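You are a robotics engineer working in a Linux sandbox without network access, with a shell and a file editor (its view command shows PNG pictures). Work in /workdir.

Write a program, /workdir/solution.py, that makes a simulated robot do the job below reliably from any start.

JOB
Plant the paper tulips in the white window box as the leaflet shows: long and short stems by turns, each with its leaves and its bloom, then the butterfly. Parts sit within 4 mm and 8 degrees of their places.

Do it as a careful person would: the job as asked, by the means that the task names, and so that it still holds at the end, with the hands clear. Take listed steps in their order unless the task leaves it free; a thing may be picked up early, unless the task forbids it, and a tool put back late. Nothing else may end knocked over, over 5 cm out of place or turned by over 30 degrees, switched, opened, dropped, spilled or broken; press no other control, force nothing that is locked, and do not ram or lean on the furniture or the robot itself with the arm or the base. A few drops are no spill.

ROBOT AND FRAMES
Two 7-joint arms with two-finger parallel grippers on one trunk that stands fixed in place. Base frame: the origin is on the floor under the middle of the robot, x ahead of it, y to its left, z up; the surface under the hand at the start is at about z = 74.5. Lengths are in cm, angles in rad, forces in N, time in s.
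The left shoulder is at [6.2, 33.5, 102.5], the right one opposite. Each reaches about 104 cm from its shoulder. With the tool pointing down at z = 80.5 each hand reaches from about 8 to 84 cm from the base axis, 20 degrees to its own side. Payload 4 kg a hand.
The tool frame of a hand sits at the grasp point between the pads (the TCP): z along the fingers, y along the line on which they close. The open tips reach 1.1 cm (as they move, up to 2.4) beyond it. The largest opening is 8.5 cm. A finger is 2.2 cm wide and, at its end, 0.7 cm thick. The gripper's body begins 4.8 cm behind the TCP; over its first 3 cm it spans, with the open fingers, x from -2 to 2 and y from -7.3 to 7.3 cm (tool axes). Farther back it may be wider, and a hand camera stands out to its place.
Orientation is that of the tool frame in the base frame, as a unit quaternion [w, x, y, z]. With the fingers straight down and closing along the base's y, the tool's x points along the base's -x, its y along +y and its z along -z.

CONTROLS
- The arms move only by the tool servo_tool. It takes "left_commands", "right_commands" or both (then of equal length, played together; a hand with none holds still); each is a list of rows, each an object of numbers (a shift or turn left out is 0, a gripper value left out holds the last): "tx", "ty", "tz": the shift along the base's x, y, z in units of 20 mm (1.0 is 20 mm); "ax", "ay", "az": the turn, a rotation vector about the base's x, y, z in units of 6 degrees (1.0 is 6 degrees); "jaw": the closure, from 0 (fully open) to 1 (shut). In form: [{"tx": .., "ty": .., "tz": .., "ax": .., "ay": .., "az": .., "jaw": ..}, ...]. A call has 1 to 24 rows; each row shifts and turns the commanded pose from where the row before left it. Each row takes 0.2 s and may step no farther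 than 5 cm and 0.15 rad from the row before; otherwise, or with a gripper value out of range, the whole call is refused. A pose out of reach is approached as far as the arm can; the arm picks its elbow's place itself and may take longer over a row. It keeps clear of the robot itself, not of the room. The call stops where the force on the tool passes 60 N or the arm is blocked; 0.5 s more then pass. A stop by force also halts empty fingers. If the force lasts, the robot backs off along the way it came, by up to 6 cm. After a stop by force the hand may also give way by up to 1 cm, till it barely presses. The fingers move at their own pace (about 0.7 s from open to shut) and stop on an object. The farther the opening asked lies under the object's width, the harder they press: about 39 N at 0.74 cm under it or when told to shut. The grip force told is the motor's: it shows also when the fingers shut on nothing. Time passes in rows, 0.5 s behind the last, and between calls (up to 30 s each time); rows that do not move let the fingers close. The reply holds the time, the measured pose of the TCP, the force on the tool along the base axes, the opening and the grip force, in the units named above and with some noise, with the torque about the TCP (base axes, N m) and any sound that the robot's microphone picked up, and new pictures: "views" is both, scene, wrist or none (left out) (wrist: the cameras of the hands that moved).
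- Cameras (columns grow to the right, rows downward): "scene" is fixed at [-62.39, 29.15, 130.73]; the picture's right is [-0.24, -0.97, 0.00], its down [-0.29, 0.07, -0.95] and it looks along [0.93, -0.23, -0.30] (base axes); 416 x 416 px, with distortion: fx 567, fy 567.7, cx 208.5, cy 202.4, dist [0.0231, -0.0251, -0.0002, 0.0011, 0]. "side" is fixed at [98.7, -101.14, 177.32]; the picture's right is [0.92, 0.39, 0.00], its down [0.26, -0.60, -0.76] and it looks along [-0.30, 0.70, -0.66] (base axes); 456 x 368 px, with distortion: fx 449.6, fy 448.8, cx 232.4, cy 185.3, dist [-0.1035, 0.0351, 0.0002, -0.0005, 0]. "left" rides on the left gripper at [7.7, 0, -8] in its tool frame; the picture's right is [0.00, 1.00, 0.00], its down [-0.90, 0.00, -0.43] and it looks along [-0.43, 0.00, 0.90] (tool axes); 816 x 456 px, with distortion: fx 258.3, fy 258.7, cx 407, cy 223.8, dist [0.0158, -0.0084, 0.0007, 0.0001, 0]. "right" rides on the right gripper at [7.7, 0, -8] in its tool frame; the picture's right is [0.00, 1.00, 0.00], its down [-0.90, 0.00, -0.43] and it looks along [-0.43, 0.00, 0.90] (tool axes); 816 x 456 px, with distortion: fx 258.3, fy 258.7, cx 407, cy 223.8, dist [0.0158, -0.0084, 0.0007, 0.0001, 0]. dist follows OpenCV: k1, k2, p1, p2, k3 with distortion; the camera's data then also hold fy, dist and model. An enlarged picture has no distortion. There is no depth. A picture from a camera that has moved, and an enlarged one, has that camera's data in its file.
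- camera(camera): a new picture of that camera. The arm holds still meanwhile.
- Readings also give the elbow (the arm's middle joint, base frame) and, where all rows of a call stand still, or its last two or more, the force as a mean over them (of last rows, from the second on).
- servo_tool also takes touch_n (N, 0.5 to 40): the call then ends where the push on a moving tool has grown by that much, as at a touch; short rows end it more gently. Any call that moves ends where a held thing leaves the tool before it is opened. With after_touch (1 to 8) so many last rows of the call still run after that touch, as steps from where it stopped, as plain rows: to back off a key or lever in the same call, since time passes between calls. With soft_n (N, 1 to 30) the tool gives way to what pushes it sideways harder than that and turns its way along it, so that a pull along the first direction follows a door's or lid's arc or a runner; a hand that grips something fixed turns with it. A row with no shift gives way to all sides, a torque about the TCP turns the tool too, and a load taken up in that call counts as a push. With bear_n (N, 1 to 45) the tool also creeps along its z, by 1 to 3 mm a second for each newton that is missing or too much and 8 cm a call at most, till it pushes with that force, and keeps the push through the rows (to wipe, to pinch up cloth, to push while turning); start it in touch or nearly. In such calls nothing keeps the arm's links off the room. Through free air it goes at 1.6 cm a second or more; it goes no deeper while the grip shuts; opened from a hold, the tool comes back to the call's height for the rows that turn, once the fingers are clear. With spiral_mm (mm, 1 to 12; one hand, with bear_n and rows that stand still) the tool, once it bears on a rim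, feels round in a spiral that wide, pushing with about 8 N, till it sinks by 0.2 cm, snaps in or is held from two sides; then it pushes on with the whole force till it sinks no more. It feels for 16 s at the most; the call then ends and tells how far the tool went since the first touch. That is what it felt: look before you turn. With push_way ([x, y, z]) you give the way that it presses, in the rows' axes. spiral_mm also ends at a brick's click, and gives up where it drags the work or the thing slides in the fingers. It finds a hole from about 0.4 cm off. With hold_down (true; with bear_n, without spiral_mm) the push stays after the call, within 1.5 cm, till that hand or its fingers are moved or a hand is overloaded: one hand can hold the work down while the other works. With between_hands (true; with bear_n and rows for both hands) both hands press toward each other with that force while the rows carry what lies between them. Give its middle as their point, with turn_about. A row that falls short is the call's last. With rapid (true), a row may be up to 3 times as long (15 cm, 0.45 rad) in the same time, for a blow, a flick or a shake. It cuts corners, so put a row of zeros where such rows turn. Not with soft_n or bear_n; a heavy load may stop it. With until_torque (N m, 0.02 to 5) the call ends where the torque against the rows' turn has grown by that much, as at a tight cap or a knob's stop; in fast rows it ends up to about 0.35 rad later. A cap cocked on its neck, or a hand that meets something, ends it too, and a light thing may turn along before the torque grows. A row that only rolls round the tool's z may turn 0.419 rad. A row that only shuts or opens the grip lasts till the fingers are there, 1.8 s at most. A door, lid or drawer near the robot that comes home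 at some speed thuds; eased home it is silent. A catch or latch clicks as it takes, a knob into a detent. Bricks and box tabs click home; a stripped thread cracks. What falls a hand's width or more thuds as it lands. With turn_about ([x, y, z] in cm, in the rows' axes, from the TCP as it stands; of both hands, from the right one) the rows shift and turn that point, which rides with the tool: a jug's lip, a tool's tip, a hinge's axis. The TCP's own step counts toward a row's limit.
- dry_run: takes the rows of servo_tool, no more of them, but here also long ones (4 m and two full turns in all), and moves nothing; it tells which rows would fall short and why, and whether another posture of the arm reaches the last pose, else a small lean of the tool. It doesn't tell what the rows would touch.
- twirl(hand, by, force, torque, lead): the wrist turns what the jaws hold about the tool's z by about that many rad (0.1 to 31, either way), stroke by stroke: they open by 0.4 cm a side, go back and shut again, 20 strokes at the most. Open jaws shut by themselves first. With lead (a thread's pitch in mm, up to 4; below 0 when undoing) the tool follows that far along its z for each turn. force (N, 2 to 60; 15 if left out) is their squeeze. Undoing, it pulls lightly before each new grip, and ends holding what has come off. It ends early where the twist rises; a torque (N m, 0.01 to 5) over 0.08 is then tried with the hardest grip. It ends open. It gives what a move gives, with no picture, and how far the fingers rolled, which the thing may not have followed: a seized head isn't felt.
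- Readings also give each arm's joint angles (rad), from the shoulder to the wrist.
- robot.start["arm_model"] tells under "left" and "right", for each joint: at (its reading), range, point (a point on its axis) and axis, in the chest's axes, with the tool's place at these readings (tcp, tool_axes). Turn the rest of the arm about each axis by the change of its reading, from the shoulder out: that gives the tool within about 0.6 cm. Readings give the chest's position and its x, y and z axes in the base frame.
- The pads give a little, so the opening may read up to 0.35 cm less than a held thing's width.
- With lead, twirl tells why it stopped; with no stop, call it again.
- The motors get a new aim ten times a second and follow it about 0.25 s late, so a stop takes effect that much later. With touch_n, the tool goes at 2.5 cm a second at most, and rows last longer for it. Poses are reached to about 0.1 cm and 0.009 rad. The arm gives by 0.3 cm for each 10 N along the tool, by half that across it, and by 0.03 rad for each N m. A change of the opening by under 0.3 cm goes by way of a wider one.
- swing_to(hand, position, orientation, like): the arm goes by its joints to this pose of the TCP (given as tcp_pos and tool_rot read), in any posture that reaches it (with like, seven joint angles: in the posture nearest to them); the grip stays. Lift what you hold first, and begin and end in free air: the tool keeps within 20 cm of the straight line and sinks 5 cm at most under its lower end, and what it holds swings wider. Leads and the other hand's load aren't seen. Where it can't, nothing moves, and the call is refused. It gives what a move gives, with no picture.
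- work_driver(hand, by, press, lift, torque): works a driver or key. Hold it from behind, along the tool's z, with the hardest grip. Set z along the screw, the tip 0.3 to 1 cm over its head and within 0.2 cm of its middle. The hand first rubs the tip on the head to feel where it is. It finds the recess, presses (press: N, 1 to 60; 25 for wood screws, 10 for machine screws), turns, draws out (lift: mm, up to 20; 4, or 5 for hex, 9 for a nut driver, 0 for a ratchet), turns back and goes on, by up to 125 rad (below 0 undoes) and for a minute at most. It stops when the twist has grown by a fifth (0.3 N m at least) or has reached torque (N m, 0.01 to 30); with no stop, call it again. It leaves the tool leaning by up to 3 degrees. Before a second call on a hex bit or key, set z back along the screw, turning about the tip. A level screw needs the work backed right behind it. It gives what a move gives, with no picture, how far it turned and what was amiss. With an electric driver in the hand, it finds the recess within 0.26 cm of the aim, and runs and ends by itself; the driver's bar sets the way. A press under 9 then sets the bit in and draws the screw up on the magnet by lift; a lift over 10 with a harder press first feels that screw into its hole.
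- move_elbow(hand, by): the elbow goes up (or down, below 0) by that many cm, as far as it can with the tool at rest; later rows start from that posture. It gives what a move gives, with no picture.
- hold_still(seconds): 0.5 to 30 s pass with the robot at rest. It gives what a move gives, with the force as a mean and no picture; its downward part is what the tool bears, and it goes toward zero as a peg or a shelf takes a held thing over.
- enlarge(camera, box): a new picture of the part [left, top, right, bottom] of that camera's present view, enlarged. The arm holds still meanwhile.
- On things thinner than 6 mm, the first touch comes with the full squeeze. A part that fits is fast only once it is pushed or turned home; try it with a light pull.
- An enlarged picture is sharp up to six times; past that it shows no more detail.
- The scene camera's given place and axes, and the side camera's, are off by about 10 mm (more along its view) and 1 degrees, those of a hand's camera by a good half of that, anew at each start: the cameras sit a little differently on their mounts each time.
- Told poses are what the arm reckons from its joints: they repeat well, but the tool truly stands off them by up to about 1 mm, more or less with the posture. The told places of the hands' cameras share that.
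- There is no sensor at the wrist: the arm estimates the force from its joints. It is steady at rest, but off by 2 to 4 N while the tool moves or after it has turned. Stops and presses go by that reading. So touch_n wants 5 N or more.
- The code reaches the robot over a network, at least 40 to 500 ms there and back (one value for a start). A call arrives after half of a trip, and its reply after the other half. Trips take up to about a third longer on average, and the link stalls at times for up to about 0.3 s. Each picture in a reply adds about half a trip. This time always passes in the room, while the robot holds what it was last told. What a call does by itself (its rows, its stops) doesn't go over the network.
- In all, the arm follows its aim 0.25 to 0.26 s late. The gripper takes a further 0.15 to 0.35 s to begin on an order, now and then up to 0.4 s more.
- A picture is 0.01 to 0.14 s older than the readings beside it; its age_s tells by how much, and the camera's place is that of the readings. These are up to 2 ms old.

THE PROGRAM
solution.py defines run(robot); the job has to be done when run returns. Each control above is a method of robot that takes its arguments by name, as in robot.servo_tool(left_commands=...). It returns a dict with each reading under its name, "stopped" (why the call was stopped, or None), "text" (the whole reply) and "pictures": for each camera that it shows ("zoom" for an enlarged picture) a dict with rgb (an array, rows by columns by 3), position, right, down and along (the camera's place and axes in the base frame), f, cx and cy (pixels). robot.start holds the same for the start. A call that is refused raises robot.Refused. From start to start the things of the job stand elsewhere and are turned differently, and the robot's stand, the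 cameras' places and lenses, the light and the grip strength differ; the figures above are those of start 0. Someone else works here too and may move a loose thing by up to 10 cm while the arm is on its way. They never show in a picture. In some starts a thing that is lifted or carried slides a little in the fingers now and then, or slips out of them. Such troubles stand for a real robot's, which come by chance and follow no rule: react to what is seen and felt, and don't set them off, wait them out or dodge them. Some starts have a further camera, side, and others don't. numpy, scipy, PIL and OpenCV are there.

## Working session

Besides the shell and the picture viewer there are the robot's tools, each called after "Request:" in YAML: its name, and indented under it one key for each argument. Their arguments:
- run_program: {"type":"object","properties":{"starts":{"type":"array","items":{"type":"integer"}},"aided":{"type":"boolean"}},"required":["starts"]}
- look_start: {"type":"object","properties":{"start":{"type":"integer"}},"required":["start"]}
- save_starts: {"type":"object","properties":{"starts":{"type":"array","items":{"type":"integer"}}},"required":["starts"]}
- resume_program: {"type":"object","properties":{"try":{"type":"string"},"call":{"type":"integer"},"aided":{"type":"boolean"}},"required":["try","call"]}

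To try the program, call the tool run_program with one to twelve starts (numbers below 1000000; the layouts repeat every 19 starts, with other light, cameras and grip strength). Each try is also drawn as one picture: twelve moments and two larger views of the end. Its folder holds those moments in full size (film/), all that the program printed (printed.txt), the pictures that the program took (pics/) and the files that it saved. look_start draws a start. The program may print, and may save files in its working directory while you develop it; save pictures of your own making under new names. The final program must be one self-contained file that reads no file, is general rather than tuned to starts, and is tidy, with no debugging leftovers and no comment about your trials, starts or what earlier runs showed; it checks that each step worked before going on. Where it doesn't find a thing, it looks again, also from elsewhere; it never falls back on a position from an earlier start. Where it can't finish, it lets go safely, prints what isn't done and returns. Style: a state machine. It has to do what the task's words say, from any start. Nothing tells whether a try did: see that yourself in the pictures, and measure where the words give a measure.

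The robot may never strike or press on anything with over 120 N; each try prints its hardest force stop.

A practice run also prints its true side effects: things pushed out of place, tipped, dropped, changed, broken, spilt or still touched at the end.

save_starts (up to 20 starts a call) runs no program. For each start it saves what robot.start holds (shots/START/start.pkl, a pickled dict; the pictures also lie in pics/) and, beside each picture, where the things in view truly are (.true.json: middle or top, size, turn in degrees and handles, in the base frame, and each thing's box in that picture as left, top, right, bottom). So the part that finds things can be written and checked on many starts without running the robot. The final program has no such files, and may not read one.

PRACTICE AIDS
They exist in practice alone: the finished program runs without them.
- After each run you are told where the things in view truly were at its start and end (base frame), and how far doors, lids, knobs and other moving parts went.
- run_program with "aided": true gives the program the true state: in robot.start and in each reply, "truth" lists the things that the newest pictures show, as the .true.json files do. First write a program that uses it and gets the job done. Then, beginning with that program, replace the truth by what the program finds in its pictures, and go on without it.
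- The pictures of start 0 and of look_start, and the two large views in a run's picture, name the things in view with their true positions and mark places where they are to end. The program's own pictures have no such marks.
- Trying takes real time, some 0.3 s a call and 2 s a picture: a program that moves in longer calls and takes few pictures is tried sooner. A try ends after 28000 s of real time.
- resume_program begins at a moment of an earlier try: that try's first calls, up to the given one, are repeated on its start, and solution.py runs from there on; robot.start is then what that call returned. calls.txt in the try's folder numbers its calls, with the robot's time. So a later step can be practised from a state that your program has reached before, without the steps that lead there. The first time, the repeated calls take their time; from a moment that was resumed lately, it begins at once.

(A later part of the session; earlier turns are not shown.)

```bash
cd /workdir; cat src/g_fit.py src/i_watch.py
```

```text
# ---------------------------------------------------------------------------------------------
# Fitting a part's shape to pictures


def outline(view, shape, place):
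    """Points on the shape's outline in a view, their outward normals, and the piece of each."""
    scale = view.focal / view.project(carry(place, shape.middle))[1]
    points, normals, owners, hulls = [], [], [], []
    for index, piece in enumerate(shape.pieces):
        corners = carry(place, piece)
        order, pixels = view.hull(corners)
        sides = np.roll(pixels, -1, 0) - pixels
        outward = unit(sides[:, ::-1] * (1, -1))
        ends = np.cumsum(length(sides))
        marks = np.linspace(0, ends[-1], int(np.clip(ends[-1] / scale / 0.25, 4, 200)), endpoint=False) + 0.01
        side = np.minimum(np.searchsorted(ends, marks), len(ends) - 1)
        left = ((ends[side] - marks) / (length(sides)[side] + 1e-9))[:, None]
        points.append(left * corners[order[side]] + (1 - left) * corners[np.roll(order, -1)[side]])
        normals.append(outward[side])
        owners.append(np.full(len(side), index))
        hulls.append((outward, (outward * pixels).sum(1)))
    points, normals, owners = map(np.concatenate, (points, normals, owners))
    beyond = view.project(points)[0] + 1.5 * normals
    free = np.all([(beyond @ outward.T - limits).max(1) > 0 for outward, limits in hulls], axis=0)
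    return points[free], normals[free], owners[free]


@dataclass
class Tally:
    """How many points of an outline lie on an edge, how many do not, and what share of it shows."""
    agreeing: int
    failing: int
    shown: float

    @property
    def confirms(self):
        return self.shown > 0.2 and self.agreeing > 1.5 * self.failing

    @property
    def refutes(self):
        return self.shown > 0.3 and self.agreeing < 0.7 * self.failing


class Sight:
    """What one view can tell of one part."""

    def __init__(self, view, part, place, scene):
        self.view, self.part, self.screens = view, part, scene.screens()
        depth = view.project(carry(place, part.shape.middle))[1]
        self.clutter = view.cover(other for other in scene.located(but=[part])
                                  if other.colour == part.colour or view.project(other.middle)[1] < depth)

    def edges(self, place, reach):
        """The outline's points that show, their normals, the offsets in cm of the edges seen beside
        them, the blur of these in cm, and the share of the outline that shows."""
        view, part = self.view, self.part
        points, normals, owners = outline(view, part.shape, place)
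        pixels, depth = view.project(points)
        shown = view.shows(points, self.screens) & ~view.read(self.clutter, pixels)
        points, normals, owners, pixels, depth = (v[shown] for v in (points, normals, owners, pixels, depth))
        scale, offsets = view.focal / depth, np.full(len(points), np.inf)
        wooden = (owners == 0) & (part.shape is BUTTERFLY)
        for colour, some in (("wood", wooden), (part.colour, ~wooden)):
            if some.any():
                offsets[some] = view.edge_offsets(pixels[some], normals[some], colour, reach * scale.mean())
        return points, normals, offsets / scale, 0.25 / scale + 0.002 * depth + 0.01, shown.sum() / max(len(shown), 1)

    def tally(self, place, slack=0.05):
        _, _, offsets, blur, shown = self.edges(place, 0.4 + slack)
        agreeing = int((np.abs(offsets) < slack + 1.5 * blur).sum())
        return Tally(agreeing, len(offsets) - agreeing, shown)

    def equations(self, place, reach, within):
        """Weighted rows that tie a small motion, in the frame within, to the edges."""
        points, normals, offsets, blur, _ = self.edges(place, reach)
        found = np.isfinite(offsets)
        points, normals, offsets, blur = (v[found] for v in (points, normals, offsets, blur))
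        local = carry(inverse(self.view.camera), points)
        ways = np.c_[normals, -(normals * local[:, :2]).sum(1) / local[:, 2]] @ self.view.camera[:3, :3].T
        ways = ways @ within[:3, :3]
        weights = 0.35 / blur / (1 + (offsets / np.maximum(0.4 * reach, 2 * blur)) ** 2)
        return np.c_[ways, np.cross(carry(inverse(within), points), ways), offsets] * weights[:, None]


@dataclass
class Guess:
    """An expected place, with the spread of its shifts (cm) and turns (degrees) in some frame."""
    place: np.ndarray
    within: np.ndarray
    spread: tuple = (2, 2, 2, 40, 40, 40)


def fit_place(sights, guess, reaches, start=None):
    """The place at which a part's outline best lies on the edges in all the views."""
    place = guess.place if start is None else start
    stiffness = 1 / np.r_[guess.spread[:3], np.radians(guess.spread[3:])]
    for reach in reaches:
        within = place @ inverse(guess.place) @ guess.within
        change = inverse(guess.within) @ within
        stray = np.r_[change[:3, 3], rotation_between(np.eye(4), change)]
        rows = np.vstack([np.c_[np.diag(stiffness), -stray * stiffness], np.diag([2, 2, 2, 6, 6, 6, 0])[:6],
                          *(sight.equations(place, reach, within) for sight in sights)])
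        step = np.linalg.lstsq(rows[:, :6], rows[:, 6], rcond=None)[0]
        place = within @ twisted(np.eye(4), step, np.zeros(3)) @ inverse(within) @ place
    return place


def resting_guess(part, place, scene):
    """What to expect of a part near this place: that it is in a hole, on a stem, upright on a table, or none of these."""
    if part.shape in STEMS and place[2, 2] < 0:
        place = place @ part.shape.symmetries[-1]
    upright = frame(place[:3, 3], scene.kit[:3, 1] if part.shape in STEMS else place[:3, 1], Z)
    height = place[2, 3] - scene.kit[2, 3]
    holes = carry(scene.kit, np.vstack([HOLES, RACK_HOLES]))
    nearest = length(holes[:, :2] - carry(place, part.shape.core * Z)[:2]).argmin()
    if part.shape in RODS and place[2, 2] > 0.9 and length((holes[nearest] - place[:3, 3])[:2]) < 2.2:
        foot = holes[nearest] - (HOLE_DEPTH if nearest < len(HOLES) else RACK_LEVEL) * Z
        if part.shape is BUTTERFLY and nearest >= len(HOLES):
            waist = foot + RACK_LEVEL / 2 * Z
            return Guess(pose(waist - RACK_LEVEL / 2 * place[:3, 2], place[:3, :3]), pose(waist), (0.1, 0.1, 0.15, 8, 8, 40))
        return Guess(pose(foot, upright[:3, :3]), pose(holes[nearest]), (0.1, 0.1, 0.15, 2, 2, 40))
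    mouth = scene.mouth(part, place)
    if mouth is not None and height > SOIL_LEVEL - 1:
        on_stem = mouth - SOCKET_DEPTH * Z if part.shape is BLOOM else holes[nearest]
        on_stem = pose((*on_stem[:2], place[2, 3]), upright[:3, :3])
        return Guess(on_stem, on_stem, (0.08, 0.08, 1, 2, 2, 40))
    if place[2, 2] > 0.99 and abs(height) < 0.5:
        return Guess(moved(upright, -height * Z), pose(place[:3, 3]), (2, 2, 0.12, 0.4, 0.4, 40))
    if place[2, 2] > 0.99 and height < 0:
        return Guess(upright, upright, (2, 2, 2, 0.4, 0.4, 40))
    return Guess(place, pose(carry(place, part.shape.middle)))


def refit(part, place, sights, scene):
    """The part's place by these sights, starting from a rough one."""
    for reaches in ((0.9, 0.7, 0.5, 0.4), (0.3, 0.2, 0.15, 0.15)):
        place = fit_place(sights, resting_guess(part, place, scene), reaches)
    return place


def witnesses(sights, place):
    """The sights that confirm a place, and how many more points of the outlines agree than disagree."""
    tallies = [sight.tally(place) for sight in sights]
    confirming = [sight for sight, tally in zip(sights, tallies) if tally.confirms]
    return confirming, sum(tally.agreeing - tally.failing for tally in tallies)


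def spread_of(sights, point):
    """The widest angle between the lines of sight to a point, in degrees."""
    rays = unit(np.reshape([sight.view.eye - point for sight in sights], (-1, 3)))
    return np.degrees(np.arccos(np.clip((rays @ rays.T).min(initial=1), -1, 1)))


HELD_REACHES = (0.8, 0.6, 0.4, 0.3, 0.2, 0.15, 0.15)


def fit_gripped(view, part, scene):
    """The place of an upright part that has been gripped and not yet lifted."""
    sight = Sight(view, part, part.place, scene)
    place = fit_place([sight], Guess(part.place, pose(part.middle), (0.2, 0.2, 0.15, 0.5, 0.5, 4)), HELD_REACHES)
    return place if sight.tally(place).confirms else part.place


def fit_held(view, part, scene):
    """The place of the part in the fingers; None if the view refutes it. It most likely sits as it did,
    else it has slid a little, else it has sagged and swung about the pads."""
    sight, pads = Sight(view, part, part.place, scene), backed(view.tool, -1.3)
    starts = [twisted(part.place, np.r_[-sag * Z, np.radians(swing) * pads[:3, 1]], pads[:3, 3])
              for sag, swing in product((0, 0.8, 1.8), (0, -10, 10, -25, 25, -45, 45))]
    cases = [(1, (0.1, 0.15, 0.1, 1.5, 1.5, 1.5), starts[:1]), (0.93, (0.25, 0.25, 0.25, 5, 5, 5), starts[:3]),
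             (0.82, (1, 0.15, 1, 3, 20, 3), starts)]
    fits = []
    for odds, spread, some in cases:
        for start in some:
            place = fit_place([sight], Guess(part.place, pads, spread), HELD_REACHES, start)
            _, _, offsets, blur, _ = sight.edges(place, 0.3)
            fits.append((odds * (np.exp(-(offsets / (1.5 * blur)) ** 2) - 0.3).sum(), place))
    best = max(fits, key=lambda fit: fit[0])[1]
    return best if sight.tally(best).confirms else None if sight.tally(part.place, 0.2).refutes else part.place


# ---------------------------------------------------------------------------------------------
# Searching for parts

CELL = 0.5
SEARCH_CORNER, SEARCH_CELLS = np.array([-33, -31, -4.5]), np.array([204, 132, 60])


@lru_cache(maxsize=None)
def all_turns():
    """Orientations about 20 degrees apart."""
    return np.array([turn(Z, heading) @ turn(Y, tilt) @ turn(Z, spin)
                     for tilt in range(10, 180, 20) for spin in range(0, 360, 20)
                     for heading in np.linspace(0, 360, round(18 * np.sin(np.radians(tilt))), endpoint=False)])


class ColourHull:
    """The cells of space that have a colour in two views or more, and lack it in hardly any."""

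    def __init__(self, views, colour, scene):
        self.views, self.grid = views, scene.kit @ pose(SEARCH_CORNER)
        self.screens, self.solids = scene.screens(), Boxes(scene.fixtures())
        coarse = np.argwhere(np.ones(SEARCH_CELLS // 3)) * 3 + 1
        near = self.holds(self.misses(coarse, colour), 1.2).reshape(SEARCH_CELLS // 3)
        cells = np.argwhere(np.kron(ndimage.binary_dilation(near), np.ones((3, 3, 3), bool)))
        cells = cells[self.solids.gap(self.points(cells)) > -0.3]
        misses = self.misses(cells, colour)
        self.doubt = np.ones(SEARCH_CELLS, np.float32)
        self.doubt[tuple(cells.T)] = (np.nansum(np.minimum(misses, 1), 0) + 0.3) / (np.isfinite(misses).sum(0) + 1)
        cells = cells[self.holds(misses, 0)]
        self.cells = cells[self.screens.gap(self.points(cells)) > 0.7]

    def points(self, cells):
        return carry(self.grid, CELL * cells)

    def misses(self, cells, colour):
        """How far each view has each cell outside the colour, in cm; nan where it cannot tell."""
        result = np.full((len(self.views), len(cells)), np.nan, np.float32)
        for row, view in zip(result, self.views):
            own = view.mask(colour)
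            if colour == "blue":
                own = ndimage.binary_closing(own, np.ones((11, 11)))
            outside = cv2.distanceTransform((~own).astype(np.uint8), cv2.DIST_L2, 3)
            others = np.any([view.mask(name) for name in COLOURS if name not in (colour, "wood")], axis=0)
            others = ndimage.binary_dilation(others) & (outside > 0)
            for first in range(0, len(cells), 8000):
                points = self.points(cells[first:first + 8000])
                pixels, depth = view.project(points)
                known = view.shows(points, self.screens) & ~view.read(others, pixels)
                row[first:first + 8000][known] = (view.read(outside, pixels) * depth / view.focal)[known]
        return result

    @staticmethod
    def holds(misses, slack):
        votes = (misses < 0.2 + slack).sum(0)
        return (votes >= 2) & ((misses > 0.4 + slack).sum(0) <= votes // 5)

    def take_lump(self, known):
        """The largest connected group of cells that no known part accounts for; None if there is none."""
        for part in known:
            skin = cKDTree(carry(part.place, part.shape.skin))
            self.cells = self.cells[skin.query(self.points(self.cells), distance_upper_bound=1.2)[0] > 1.2]
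        filled = np.zeros(SEARCH_CELLS, bool)
        filled[tuple(self.cells.T)] = True
        labels = ndimage.label(filled, np.ones((3, 3, 3)))[0][tuple(self.cells.T)]
        largest = labels == np.bincount(labels, minlength=1).argmax()
        return self.cells[largest] if largest.sum() >= 12 else None

    def discard(self, lump):
        self.cells = self.cells[cKDTree(lump).query(self.cells)[0] > 0]

    def places(self, shape, lump, turns, count):
        """Different places for a shape in a lump, with these turns, at which it best keeps within the colour."""
        origins, probes = lump[np.argsort(self.doubt[tuple(lump.T)], kind="stable")[:400]], shape.points
        if shape is BUTTERFLY:
            origins = np.round(lump.mean(0)).astype(int) + np.array(list(product((-1, 0, 1), (-1, 0, 1), range(-2, 3))))
            probes = probes[probes[:, 1] > 0.45]
        probes = probes[::len(probes) // 40 + 1] - shape.core
        strides = np.array(self.doubt.strides) // self.doubt.itemsize
        offsets = np.round(carry(turns, probes) / CELL).astype(int) @ strides
        cost = np.array([self.doubt.take(origin + offsets, mode="clip").mean(1) for origin in origins @ strides])
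        places, cost = moved(turns, CELL * origins[cost.argmin(0)]) @ pose(-shape.core), cost.min(0)
        if shape is BUTTERFLY:
            stick = carry(places, line((0, 0, 0.5), (0, 0, 9), 1.3)).reshape(-1, 3) / CELL
            misses = np.nan_to_num(np.minimum(self.misses(stick, "wood"), 1), nan=0.3).mean(0)
            cost += 0.3 * (misses + (self.solids.gap(self.points(stick)) < 0)).reshape(len(places), -1).mean(1)
        found = []
        for place in self.grid @ places[np.argsort(cost)[:200]]:
            if len(found) < count and all(shape.distance(place, other) > 0.5 * shape.radius for other in found):
                found.append(place)
        return found

    def starts(self, shape, lump):
        """Likely places for a shape in a lump: at rest on a table, or leaning anyhow."""
        count = 9 if shape is BUTTERFLY else 1 if shape in STEMS else 2
        resting = [self.places(shape, lump, np.array(turns_about_z(36)) @ rest, count) for rest in shape.rests]
        return sum(resting, []) + self.places(shape, lump, all_turns(), count + 1)


@dataclass
class Match:
    score: float = 0
    place: np.ndarray = None
    sights: list = field(default_factory=list)


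def match_from(part, start, views, scene):
    sights = [Sight(view, part, start, scene) for view in views]
    place = refit(part, start, sights, scene)
    confirming, score = witnesses(sights, place)
    return Match(score, place, confirming)


def best_match(part, starts, points, views, scene):
    """The best fit, from these starts near some points, that views from different sides confirm."""
    def evidence(view):
        pixels, depth = view.project(points)
        return (view.read(view.mask(part.colour), pixels) & view.contains(pixels)).sum() * (view.focal / depth.mean()) ** 0.3

    plainest = sorted(views, key=evidence)[-3:]
    sights = [Sight(view, part, starts[0], scene) for view in plainest]
    places = [fit_place(sights, resting_guess(part, start, scene), (1.2, 0.9, 0.7, 0.5, 0.3)) for start in starts]
    places.sort(key=lambda place: -witnesses(sights, place)[1])
    best = max((match_from(part, place, views, scene) for place in places[:3]), key=lambda match: match.score)
    if part.shape not in STEMS:
        spun = [match_from(part, best.place @ turn(Z, angle), views, scene) for angle in (-35, 35)]
        best = max(best, *spun, key=lambda match: match.score)
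    in_the_open = Boxes(scene.fixtures()).gap(carry(best.place, part.shape.middle)) > 0
    return best if in_the_open and best.score > 40 and spread_of(best.sights, points.mean(0)) > 12 else Match()


def search(scene, views):
    """Locates those missing parts that show in two or more of the views."""
    for colour in dict.fromkeys(part.colour for part in scene.missing()):
        hull = ColourHull(views, colour, scene)
        for _ in range(16 if colour == "green" else 3):
            lump = hull.take_lump(scene.located())
            wanted = {part.name: part for part in scene.missing() if part.colour == colour}
            if lump is None or not wanted:
                break
            matches = {part: best_match(part, hull.starts(part.shape, lump), hull.points(lump), views, scene)
                       for part in wanted.values()}
            part, match = max(matches.items(), key=lambda item: item[1].score)
            part.place, part.sights = match.place, match.sights
            if part.place is None:
                hull.discard(lump)


# ---------------------------------------------------------------------------------------------
# Watching the table

SAFE_HEIGHT = 18


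def looking_at(target, distance, heading, dip):
    """The tool pose whose camera sees the target, above the fingers, from a distance, by heading and dip."""
    camera = turn(Z, heading) @ turn(Y, dip) @ frame(-distance * X, -Z, X) @ turn(X, -12)
    return moved(camera, target) @ inverse(CAMERA_MOUNT)


def sightlines(tools, opening, points, screens):
    """The ways from the camera at each tool pose to each point, and how well the point would show, up to 1."""
    cameras = tools @ CAMERA_MOUNT
    local, rays = carry(inverse(cameras), points), points - cameras[:, None, :3, 3]
    framed = (np.abs(local[..., :2]) < local[..., 2:] * (1.25, 0.72)).all(-1)
    hand = hand_shape(round(opening, 1))
    for row, tool, camera in zip(framed, tools, cameras):
        row &= ~hand.hide(CAMERA_MOUNT[:3, 3], carry(inverse(tool), points)) & ~screens.hide(camera[:3, 3], points)
    return unit(rays), framed * np.clip((62 - length(rays)) / 32, 0, 1)


def vantages(arm, points, earlier, scene):
    """Tool poses for a view of the points, the one that adds most to the earlier views first."""
    options = product(Shape.thin_out(points, 14), (30, 38), range(0, 360, 24), (45, 60, 75, 90))
    tools = np.array([looking_at(*option) for option in options])
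    strain, elbows = best_postures(arm.side, tools)
    obstacles = scene.obstacles(keep_above=SAFE_HEIGHT)
    usable = np.isfinite(strain)
    usable[usable] = obstacles.hand_gap(tools[usable], arm.width) > 2.5
    usable[usable] = obstacles.arm_gap(tools[usable], elbows[usable]) > 3
    if not usable.any():
        return []
    tools, strain = tools[usable], strain[usable]
    rays, gain = sightlines(tools, arm.width, points, scene.screens())
    for view in earlier:
        old_rays, seen = sightlines(view.tool[None], view.opening, points, scene.screens())
        gain *= (1 - seen * np.exp(-(length(rays - old_rays) / 0.45) ** 2)) * 0.55 ** seen
        gain *= 1 - 0.4 * np.exp(-(angle_between(tools, view.tool)[:, None] / 30) ** 2)
    merit = gain.sum(1) / (gain.sum(1).max() + 1e-9) - strain / 8 - angle_between(tools, arm.tool) / 1200
    return list(tools[np.argsort(-merit)[:10]])


def look(arm, scene, held=None):
    """Takes a view. The parts that it shows in their places keep it; those that it shows gone are doubted."""
    view = arm.photograph()
    for part in scene.located(but=[held]):
        if view.contains(view.project(part.middle)[0], -40) and length(part.middle - view.eye) < 50:
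            sight = Sight(view, part, part.place, scene)
            tally = sight.tally(part.place, 0.2 + part.leeway)
            if tally.confirms:
                part.keep(sight)
            elif tally.refutes:
                part.doubted = True
    return view


def tour(arm, scene, points, count, earlier=()):
    """The earlier views, and so many more of the points from above all parts."""
    views = list(earlier)
    arm.withdraw(max(scene.kit[2, 3] + SAFE_HEIGHT + 1 - arm.lowest, 0) * Z, scene.obstacles())
    for _ in range(count):
        obstacles = scene.obstacles(keep_above=min(SAFE_HEIGHT, arm.lowest - scene.kit[2, 3] - 1.5))
        for tool in vantages(arm, points, views, scene):
            try:
                arm.travel(tool, obstacles)
            except NoWay:
                continue
            views.append(look(arm, scene))
            break
    return views


def table_points(scene):
    """Points all over the table and its neighbour's near end, and on the rack."""
    points = [(x, y, 2) for x in range(-22, 66, 6) for y in range(-21, 28, 6)]
    points = carry(scene.kit, [*points, *RACK_HOLES + 11 * Z])
    return points[Boxes(scene.fixtures()).gap(points) > 0]


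def free_holes(scene):
    """The holes with no part in or on them."""
    holes = np.vstack([HOLES, RACK_HOLES])
    return holes[scene.obstacles().tree.query(carry(scene.kit, holes + 1.5 * Z))[0] > 1.2]


def reconsider(scene, views):
    """Settles the doubted parts by these views: where they were, or missing. Then looks for the missing ones."""
    for part in [part for part in scene.located() if part.doubted]:
        sights = [Sight(view, part, part.place, scene) for view in views]
        place = refit(part, part.place, sights, scene)
        confirming, score = witnesses(sights, place)
        hidden = scene.mouth(part, part.place) is not None and not any(s.tally(part.place, 0.2).refutes for s in sights)
        if score > 0 and (spread_of(confirming, part.middle) > 12 or confirming and hidden):
            part.leeway = part.leeway + 0.1 if part.shape.distance(place, part.place) < 0.4 else 0
            part.place, part.sights = place, confirming
        elif not hidden:
            part.place, part.sights, part.leeway = None, [], 0
        else:
            part.leeway += 0.1
        part.doubted = False
    missing = scene.missing()
    search(scene, views)
    for part in missing:
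        if part.place is not None:
            sights, part.sights = [Sight(sight.view, part, part.place, scene) for sight in part.sights], []
            part.place = refit(part, part.place, sights, scene)
            for sight in sights:
                part.keep(sight)
```

```bash
cd /workdir; cat src/h_plan.py; cat dev_tail.py
```

```text
# ---------------------------------------------------------------------------------------------
# Grips, and routes that bring a part to its goal

STAND_OFF = 5.5


@dataclass(eq=False)
class Grip:
    """A way to hold a part: the tool's pose in the part's frame, and the width between the pads."""
    hold: np.ndarray
    width: float
    cost: float = 0
    for_planting: bool = True

    @property
    def opening(self):
        return round(self.width + 1.2, 1)


def pinches(shape, contact, depth, width, cost, for_planting=True):
    """The grips at a contact frame, with the finger tips depth beyond it, that the shape itself allows."""
    tool = backed(contact, tip_reach(width) - depth)
    grips = [Grip(tool @ side, width, cost, for_planting) for side in turns_about_z(2)]
    ways_in = [np.array([backed(grip.hold, distance) for distance in (0, 1.5, 3, 4.5)]) for grip in grips]
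    return [grip for grip, way in zip(grips, ways_in) if cloud_gap(hand_shape(grip.opening), way, shape.skin).min() > 0.25]


def leaning(spot, tilt, heading=0):
    """A contact frame that closes along x. Its fingers point down, leaning toward y by tilt degrees."""
    return pose(spot) @ turn(Z, heading) @ turn(X, tilt) @ frame((0, 0, 0), X, -Z)


def rod_depth(tilt, inset):
    """The depth at which the pads' leading corner is inset beyond a rod's axis."""
    return (inset - PAD_WIDTH / 2 * abs(np.cos(np.radians(tilt)))) / np.sin(np.radians(tilt))


@lru_cache(maxsize=None)
def grips_for(shape):
    options = []
    if shape in STEMS:
        top = shape.corners[:, 2].max()
        options += [(leaning((0, 0, top - 1.5), tilt), 1.2, 1.0, tilt / 60) for tilt in (0, 15, 30, 45, 60, 90)]
        options += [(leaning((0, 0, top - below), tilt), rod_depth(tilt, 0.38), 1.0, 2.5 + abs(tilt - 90) / 30)
                    for below in (2.5, 5) for tilt in (45, 65, 90)]
    elif shape is BUTTERFLY:
        options += [(leaning((0, 0, height), tilt, heading), rod_depth(tilt, inset), 0.8, cost + abs(tilt - 80) / 80)
                    for height, inset, cost in ((5.4, 1.3, 0), (5.0, 0.7, 0.5), (5.6, 0.38, 1.2), (3.0, 0.7, 2))
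                    for tilt in (35, 50, 70, 90, 115) for heading in range(0, 360, 15)]
    elif shape is BLOOM:
        options += [(leaning((0, 0, 2.2), tilt), 0.7, 3.55, abs(tilt - 45) / 70) for tilt in range(0, 181, 15)]
    else:
        options += [(leaning((0, -1.67, 4.43), tilt, heading), 0.9, 2.55, abs(tilt - 50) / 60 + abs(heading) / 8, not heading)
                    for tilt in (0, 15, 30, 42, 55, 68, 80, 90) for heading in (0, -13, 13, -26, 26)]
        blade = frame((0, 2.3, 5.1), (0, 0.93, -0.365), (0, -0.365, -0.93))
        options += [(blade @ turn(Y, swing), 1.0, 0.7, 1.5) for swing in range(-90, 91, 15)]
        options += [(blade @ turn(Y, sign * swing), rod_depth(swing, 0.85), 0.7, 2)
                    for sign in (-1, 1) for swing in (45, 60, 75, 90)]
        options += [(blade @ pose(-outward * Z) @ turn(Y, sign * swing), rod_depth(swing, 0.6), 0.7, 2.5 + outward, False)
                    for sign in (-1, 1) for swing in (105, 120, 135, 150) for outward in (0, 0.5, 1.0)]
        options += [(leaning((0, 0, 1.3), tilt), 0.6, 2.05, 1, False) for tilt in range(90, 181, 15)]
    return [grip for option in options for grip in pinches(shape, *option)]


@dataclass(eq=False)
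class Station:
    """A place for a part, how far above it the part is free of all else, the cost of using it,
    and the motion by which the part settles when it is let go there."""
    place: np.ndarray
    rise: float
    cost: float = 0
    settling: np.ndarray = field(default_factory=pose)

    @classmethod
    def at(cls, place, shape, obstacles, **details):
        rises = np.arange(1.5, 19, 0.5)
        gaps = obstacles.gap(carry(place, shape.points) + rises[:, None, None] * Z).min(1)
        return cls(place, rises[(gaps >= min(1.1, gaps.max() - 0.1)).argmax()], **details)


def tool_costs(arms, tools, rises, opening, obstacles):
    """What it costs each arm to come to each tool pose along the fingers, and to rise from it."""
    gap, cost = np.full(len(tools), 2.0), np.zeros((len(arms), len(tools)))
    stops = [tools, backed(tools, STAND_OFF), moved(tools, rises[:, None] * Z), backed(tools, STAND_OFF / 2)]
    stops += [moved(tools, share * rises[:, None] * Z) for share in (0.25, 0.5, 0.75)]
    for number, stop in enumerate(stops):
        for some in np.array_split(np.flatnonzero(np.isfinite(cost).any(0)), len(tools) // 3000 + 1):
            gap[some] = np.minimum(gap[some], obstacles.hand_gap(stop[some], opening))
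            cost[:, gap < 0.25] = np.inf
            some = some[gap[some] >= 0.25]
            for row, arm in zip(cost, arms if number < 3 and len(some) else ()):
                strain, elbows = best_postures(arm.side, stop[some])
                row[some] += np.where(obstacles.arm_gap(stop[some], elbows) > 1.5, strain / 4, np.inf)
    return cost + np.maximum(1.4 - gap, 0) ** 2 * 1.5


def access(arms, shape, stations, grips, obstacles):
    """Tool poses by station, grip and symmetry, and each arm's cost for them."""
    holds = shape.symmetries @ np.array([grip.hold for grip in grips])[:, None]
    tools = np.array([station.place for station in stations])[:, None, None] @ holds
    rises, openings, _ = np.meshgrid([s.rise for s in stations], [g.opening for g in grips], holds[0, :, 0, 0], indexing="ij")
    cost = np.full((len(arms), *rises.shape), np.inf)
    for opening in np.unique(openings):
        some = (openings == opening) & (tools[..., 2, 2] < 0.2)
        keys = np.round(np.c_[tools[some].reshape(-1, 16), rises[some]] + 1e-4, 2)
        _, first, again = np.unique(keys, axis=0, return_index=True, return_inverse=True)
        cost[:, some] = tool_costs(arms, tools[some][first], rises[some][first], opening, obstacles)[:, again.ravel()]
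    return tools, cost


def free_spots(scene, obstacles, count):
    """Roomy spots on the mat, in front of the box and beside it."""
    spots = np.array([(x, y, 0) for x in np.arange(-9, 47) for y in np.arange(-17.5, 4)])
    room = obstacles.tree.query(carry(scene.kit, spots + 2.5 * Z))[0]
    room = np.minimum(room, Boxes([block(*WINDOW_BOX)]).gap(spots + Z) - 1)
    merit = np.minimum(room, 6.5) - length(carry(scene.kit, spots) - (55, -15, 75)) / 15 - np.maximum(-13 - spots[:, 1], 0) / 4
    chosen = []
    for index in np.argsort(-merit):
        if room[index] > 2.8 and len(chosen) < count and all(length(spots[index] - spot) > 9 for spot in chosen):
            chosen.append(spots[index])
    return chosen


def way_stations(scene, shape, obstacles, last_hole):
    """Places where a part can be put down to be gripped anew. One that is to lie is let go
    a little above the mat, which leaves the hand room. The butterfly leans in the rack's wide holes."""
    options = []
    if shape in RODS:
        waist, lean = pose(RACK_LEVEL / 2 * Z), turn(X, -8 if shape is BUTTERFLY else 0)
        for spin in turns_about_z(24 if shape is BUTTERFLY else 1):
            places = [pose(hole - RACK_LEVEL * Z) @ spin for hole in RACK_HOLES[[0, 2, 5]]]
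            options += [(place, place @ waist @ lean @ inverse(waist), 5.5) for place in places]
            options += [(pose(HOLES[-1] - HOLE_DEPTH * Z) @ spin,) * 2 + (4.5,)] * last_hole
    for spot, (lying, rest) in product(free_spots(scene, obstacles, 3 if shape in RODS else 5), enumerate(shape.rests[:2])):
        resting = moved(rest, -carry(rest, shape.middle) * (1, 1, 0) - carry(rest, shape.corners)[:, 2].min() * Z)
        places = [pose(spot) @ spin @ resting for spin in turns_about_z(8 if lying else 12)]
        if lying or shape not in RODS:
            options += [(moved(place, 0.9 * Z), place, 7) if lying else (place, place, 4) for place in places]
    stations = []
    for place, rest, cost in options:
        points = carry(scene.kit @ rest, shape.points)
        above = points[points[:, 2] > scene.kit[2, 3] + (SOIL_LEVEL + 1 if place[2, 2] > 0.99 and shape in RODS else 0.8)]
        if min(obstacles.gap(above).min(initial=9), obstacles.tree.query(points)[0].min()) > 0.7:
            settling = scene.kit @ rest @ inverse(scene.kit @ place)
            stations.append(Station.at(scene.kit @ place, shape, obstacles, cost=cost, settling=settling))
    return stations


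@dataclass(eq=False)
class Pick:
    cost: float
    arm: Arm
    tool: np.ndarray
    grip: Grip
    station: Station

    def resembles(self, arms, tools):
        """Which of these arms at these tool poses would make much the same pick."""
        alike = (angle_between(tools, self.tool) < 20) & (length(tools[..., :3, 3] - self.tool[:3, 3]) < 2)
        return np.array([alike & (arm is self.arm) for arm in arms])


class Route:
    """The ways to bring a part to a goal: at once, or with stops to grip it anew. With no goal, out of the way."""

    UNKNOWN = 30

    def __init__(self, scene, arms, part, goal=None, obstacles=None):
        self.scene, self.arms, self.part, self.shape = scene, arms, part, part.shape
        self.obstacles, self.grips = obstacles or scene.obstacles(but=[part]), grips_for(part.shape)
        self.goal = None if goal is None else Station.at(goal, self.shape, self.obstacles)
        self.grip_costs = np.array([[grip.cost + arm.reluctance for grip in self.grips] for arm in arms])

    def access(self, stations, grips=None, arms=None):
        return access(arms or self.arms, self.shape, stations, grips or self.grips, self.obstacles)

    @cached_property
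    def plantings(self):
        """The tool poses that plant the part, by grip and symmetry, and each arm's cost for them."""
        tools, cost = self.access([self.goal])
        return tools[0], np.where(np.c_[[grip.for_planting for grip in self.grips]], cost[:, 0], np.inf)

    @property
    def direct(self):
        """The cost of planting at once, by arm and grip."""
        return np.full(self.grip_costs.shape, np.inf) if self.goal is None else self.plantings[1].min(-1)

    @cached_property
    def detours(self):
        """The way stations, the cost of going on from each, and the cost by arm and grip of going by them."""
        stations = way_stations(self.scene, self.shape, self.obstacles, self.shape is BUTTERFLY and bool(self.goal))
        if not stations:
            return [], np.empty(0), self.direct
        settled = [Station(station.settling @ station.place, station.rise) for station in stations]
        arrive, depart, onward = self.access(stations)[1].min(-1), self.access(settled)[1].min(-1), self.direct
        for _ in range(2):
            leave = (depart + (self.grip_costs + (onward if self.goal else 0))[:, None]).min((0, 2))
            leave = np.minimum(leave, self.UNKNOWN) + [station.cost for station in stations]
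            onward = np.minimum(self.direct, (arrive + leave[:, None]).min(1))
        return stations, leave, onward

    def picks(self, roundabout, failed):
        """Different ways to pick the part up, best first. Those like the failed ones cost more."""
        station = Station.at(self.part.place, self.shape, self.obstacles)
        tools, cost = (values.squeeze(axis) for values, axis in zip(self.access([station]), (0, 1)))
        onward = np.full(cost.shape, np.inf)
        if self.goal:
            turning = angle_between(tools[:, :, None], self.plantings[0][:, None]) / 300
            onward = (self.plantings[1][:, :, None] + turning).min(-1)
        if roundabout and np.isfinite(cost).any():
            onward = np.minimum(onward, self.detours[2][..., None] + 0.6)
        total, picks = cost + self.grip_costs[..., None] + onward, []
        for pick in failed:
            total += 5 * pick.resembles(self.arms, tools)
        while len(picks) < 8 and np.isfinite(total).any():
            a, g, s = np.unravel_index(total.argmin(), total.shape)
            picks.append(Pick(total[a, g, s], self.arms[a], tools[g, s], self.grips[g], station))
            total[picks[-1].resembles(self.arms, tools)] = np.inf
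        return picks

    def drops(self, arm, grip):
        """The stations to put the held part at, each with a tool pose, best first."""
        def options(stations, onward, count):
            tools, cost = self.access(stations, [grip], [arm])
            total = cost[0, :, 0] + np.c_[onward] + angle_between(tools[:, 0], arm.tool) / 200
            best = np.unravel_index(np.argsort(total, axis=None)[:min(np.isfinite(total).sum(), count)], total.shape)
            return [(stations[i], tools[i, 0, s]) for i, s in zip(*best)]

        if self.goal and grip.for_planting:
            yield from options([self.goal], [0], 6)
        if self.detours[0]:
            yield from options(*self.detours[:2], 8)


def part_above(scene, part, place, least_height):
    """A part, with its lowest point over a height, that is in the way straight above this one at a place; or None."""
    points = carry(place, part.shape.points)
    for other in scene.located(but=[part]):
        if (other.shape not in STEMS or part.shape in RODS) and other.points[:, 2].min() > least_height:
            apart = other.points[:, None] - points
            if ((length(apart[..., :2]) < 0.4) & (apart[..., 2] > 0)).any():
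                return other
    return None


# ---------------------------------------------------------------------------------------------
# The leaflet's steps


@dataclass(eq=False)
class Task:
    """A part of this name at this place in the kit's frame, on the stem that another task plants."""
    name: str
    shape: Shape
    hole: int
    place: np.ndarray
    stem: "Task" = None

    def errors(self, part, scene):
        """How far a part is from this task's place, in cm and in degrees."""
        goal = scene.kit @ self.place
        place = self.shape.most_like(part.place, goal)
        angle = np.degrees(np.arccos(min(place[2, 2], 1))) if self.shape in STEMS else angle_between(place, goal)
        return length(carry(place, self.shape.middle) - carry(goal, self.shape.middle)), angle

    def doer(self, scene):
        """The part that sits in this task's place, or None."""
        for part in scene.located():
            if part.name == self.name and np.less(self.errors(part, scene), (0.36, 6.5)).all():
                return part
        return None


def leaflet():
    """The tasks in their order: long stems, short stems, leaves, blooms, and the butterfly."""
    feet = [pose(hole - HOLE_DEPTH * Z) for hole in HOLES]
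    stems = {hole: Task("long stem", LONG_STEM, hole, feet[hole]) for hole in (0, 2, 4)}
    stems.update({hole: Task("short stem", SHORT_STEM, hole, feet[hole]) for hole in (1, 3)})
    leaves = [Task("leaf pair", LEAF, hole, pose(HOLES[hole]), stems[hole]) for hole in range(5)]
    blooms = [Task(f"{BLOOM_ORDER[hole]} bloom", BLOOM, hole,
                   moved(feet[hole], 2 * stems[hole].shape.core - SOCKET_DEPTH * Z), stems[hole]) for hole in (1, 3, 0, 2, 4)]
    return [*stems.values(), *leaves, *blooms, Task("butterfly", BUTTERFLY, 5, feet[5] @ turn(Z, 180))]


TASKS = leaflet()




import pickle, time, traceback
np.set_printoptions(precision=2,suppress=True,linewidth=200)
LIMIT=1500
LOG=open('log.txt','w');EV=[]
def log(*a):
    print(*a,file=LOG,flush=True)
class Proxy:
    def __init__(s,r): s.r=r;s.start=r.start;s.Refused=r.Refused;s.n=0;s.t=0;s.truth=None
    def __getattr__(s,name):
        def f(**k):
            s.n+=1
            if s.t>LIMIT: raise RuntimeError('dev time limit')
            try: R=getattr(s.r,name)(**k)
            except s.r.Refused as e: log('   refused',s.n,name,str(e)[:150]);raise
            s.t=R.get('time',s.t)
            if R.get('truth') is not None and name=='enlarge': s.truth=R['truth']
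            side='left' if 'left_commands' in k or k.get('hand')=='left' else 'right'
            if R.get('stopped'): log('   stop',s.n,str(R['stopped']).split(': ',1)[-1][:40],np.array(R[side+'_tcp_pos']),np.array(R[side+'_wrist_force']))
            if 'heard' in R.get('text',''): log('   sound',s.n,[l for l in R['text'].split('\n') if 'heard' in l])
            if name!='enlarge': EV.append(('move',s.n,side,R[side+'_tcp_pos'],R[side+'_wrist_force'],R[side+'_grip_width'],R[side+'_joint angles'],R[side+'_tool_rot']))
            return R
        return f
def terr(part,P=None):
    P=part.place if P is None else P
    T=RB.truth
    if isinstance(T,dict): T=T.get('things')
    if not T or P is None: return ''
    key={'long':'long','shor':'short','leaf':'leaf','butt':'butterfly'}.get(part.name[:4],part.colour)
    T=[t for t in T if key in t['name']]
    if not T: return 'notruth'
    c=carry(P,(part.shape.corners.min(0)+part.shape.corners.max(0))/2)
    t=min(T,key=lambda t:length(np.array(t['centre'])-c))
    return 'err %s tilt %.1f/%s yaw %.0f/%s'%(c-t['centre'],np.degrees(np.arccos(np.clip(P[2,2],-1,1))),t.get('tilt'),np.degrees(np.arctan2(P[1,0],P[0,0])),t.get('yaw'))
def kp(J,p): return carry(inverse(J.scene.kit),p).round(1)
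def desc(J,T):
    z=J.scene.kit[:3,:3].T@T[:3,2];return 'tilt %d az %d'%(np.degrees(np.arccos(-z[2])),np.degrees(np.arctan2(z[1],z[0])))
_photo=Arm.photograph
def photo(self,points=None):
    v=_photo(self,points);v.n=RB.n
    EV.append(('view',RB.n,dict(opening=v.opening,focal=v.focal,centre=v.centre,told=v.told,size=v.size),self.side,JOB.scene.kit,[p.place for p in JOB.scene.parts],self.camera_error,JOB.route and JOB.scene.parts.index(JOB.part),RB.truth))
    return v
Arm.photograph=photo
_tr=Arm.travel;NW=[]
def travel(self,goal,obstacles,opening=None,load=None,then=()):
    st=(RB.n,self.side,self.tool,self.joints,self.width,goal,obstacles.solids.blocks,obstacles.points,opening,load,then)
    try: _tr(self,goal,obstacles,opening,load,then)
    except NoWay:
        log('   noway',len(NW),RB.n);NW.append(st)
        if len(NW)<40: pickle.dump(NW,open('noway.pkl','wb'))
        raise
Arm.travel=travel
_fh=fit_held
def fit_held(view,part,scene):
    P=_fh(view,part,scene)
    if P is None: log('   held',view.n,'None');return P
    t=Sight(view,part,P,scene).tally(P);d=inverse(view.tool)
    log('   held',view.n,'%d/%d %.2f'%(t.agreeing,t.failing,t.shown),'foot',(d@P-d@part.place)[:3,3],'rot',np.degrees(rotation_between(d@part.place,d@P)).round(1),terr(part,P))
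    return P
def wrap(name):
    f=getattr(Job,name)
    def g(J,*a):
        t0=time.process_time();n0=RB.n
        try: nx=f(J,*a)
        except Setback as e: log(n0,'%.0fs'%RB.t,name,'SETBACK',e);raise
        x='';S=J.scene
        if name in('survey','inspect','hunt'): x='missing %s'%[p.name for p in S.missing()]
        if name=='survey': x+=' kit %s %.2f cam %s %s'%(S.kit[:3,3],np.degrees(np.arctan2(S.kit[1,0],S.kit[0,0])),J.arm.camera_error[:3,3],np.degrees(rotation_between(np.eye(4),J.arm.camera_error)))
        if name=='choose':
            if nx==J.take_arm: k=J.picks[0];x='%s %s cost %.1f %s w %s %s%s'%(J.part.name,kp(J,J.part.middle),k.cost,k.arm.side,k.grip.width,desc(J,k.tool),'' if J.route.goal else ' CLEAR')
            else: x='-> %s %s'%(nx.__name__,[(p.name,kp(J,p.middle)) for p in S.located() if p.doubted])
        if name=='approach': x=nx.__name__+' '+terr(J.part)
        if name=='grasp': x='width %.2f'%J.arm.width
        if name=='bring': x=nx.__name__+(' goal ' if J.station is J.route.goal else ' stage %s up %.2f '%(kp(J,J.spot[:3,3]),J.spot[2,2]))+desc(J,J.spot@inverse(J.hold))
        if name=='aim' and J.mouth is not None: x='mouth %s'%(J.mouth-J.spot[:3,3])
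        if name=='insert': x='%s left %s f %s'%(nx.__name__,(J.arm.tool@J.hold-J.spot)[:3,3],J.arm.force)
        if name=='release': x='%s %s %s'%(len(J.part.sights),[np.array(t.errors(J.part,S)) for t in TASKS if t.name==J.part.name and t.errors(J.part,S)[0]<3],terr(J.part))
        c=time.process_time()-t0
        if x or c>3: log(n0,'%.0fs'%RB.t,name,x,'cpu %.0f'%c if c>3 else '')
        if name in('release','finish','survey'): pickle.dump(EV,open('ev.pkl','wb'))
        return nx
    g.__name__=name;setattr(Job,name,g)
for _n in 'find_box survey inspect hunt choose take_arm approach grasp bring aim insert try_again set_down put_down release recover finish'.split(): wrap(_n)
def run(robot):
    global RB,JOB
    RB=Proxy(robot);JOB=Job(RB)
    if 'DEV_SETUP' in globals(): DEV_SETUP(JOB)
    try: JOB.run()
    except Exception: log(traceback.format_exc());print(traceback.format_exc()[-700:])
    pickle.dump(EV,open('ev.pkl','wb'))
```

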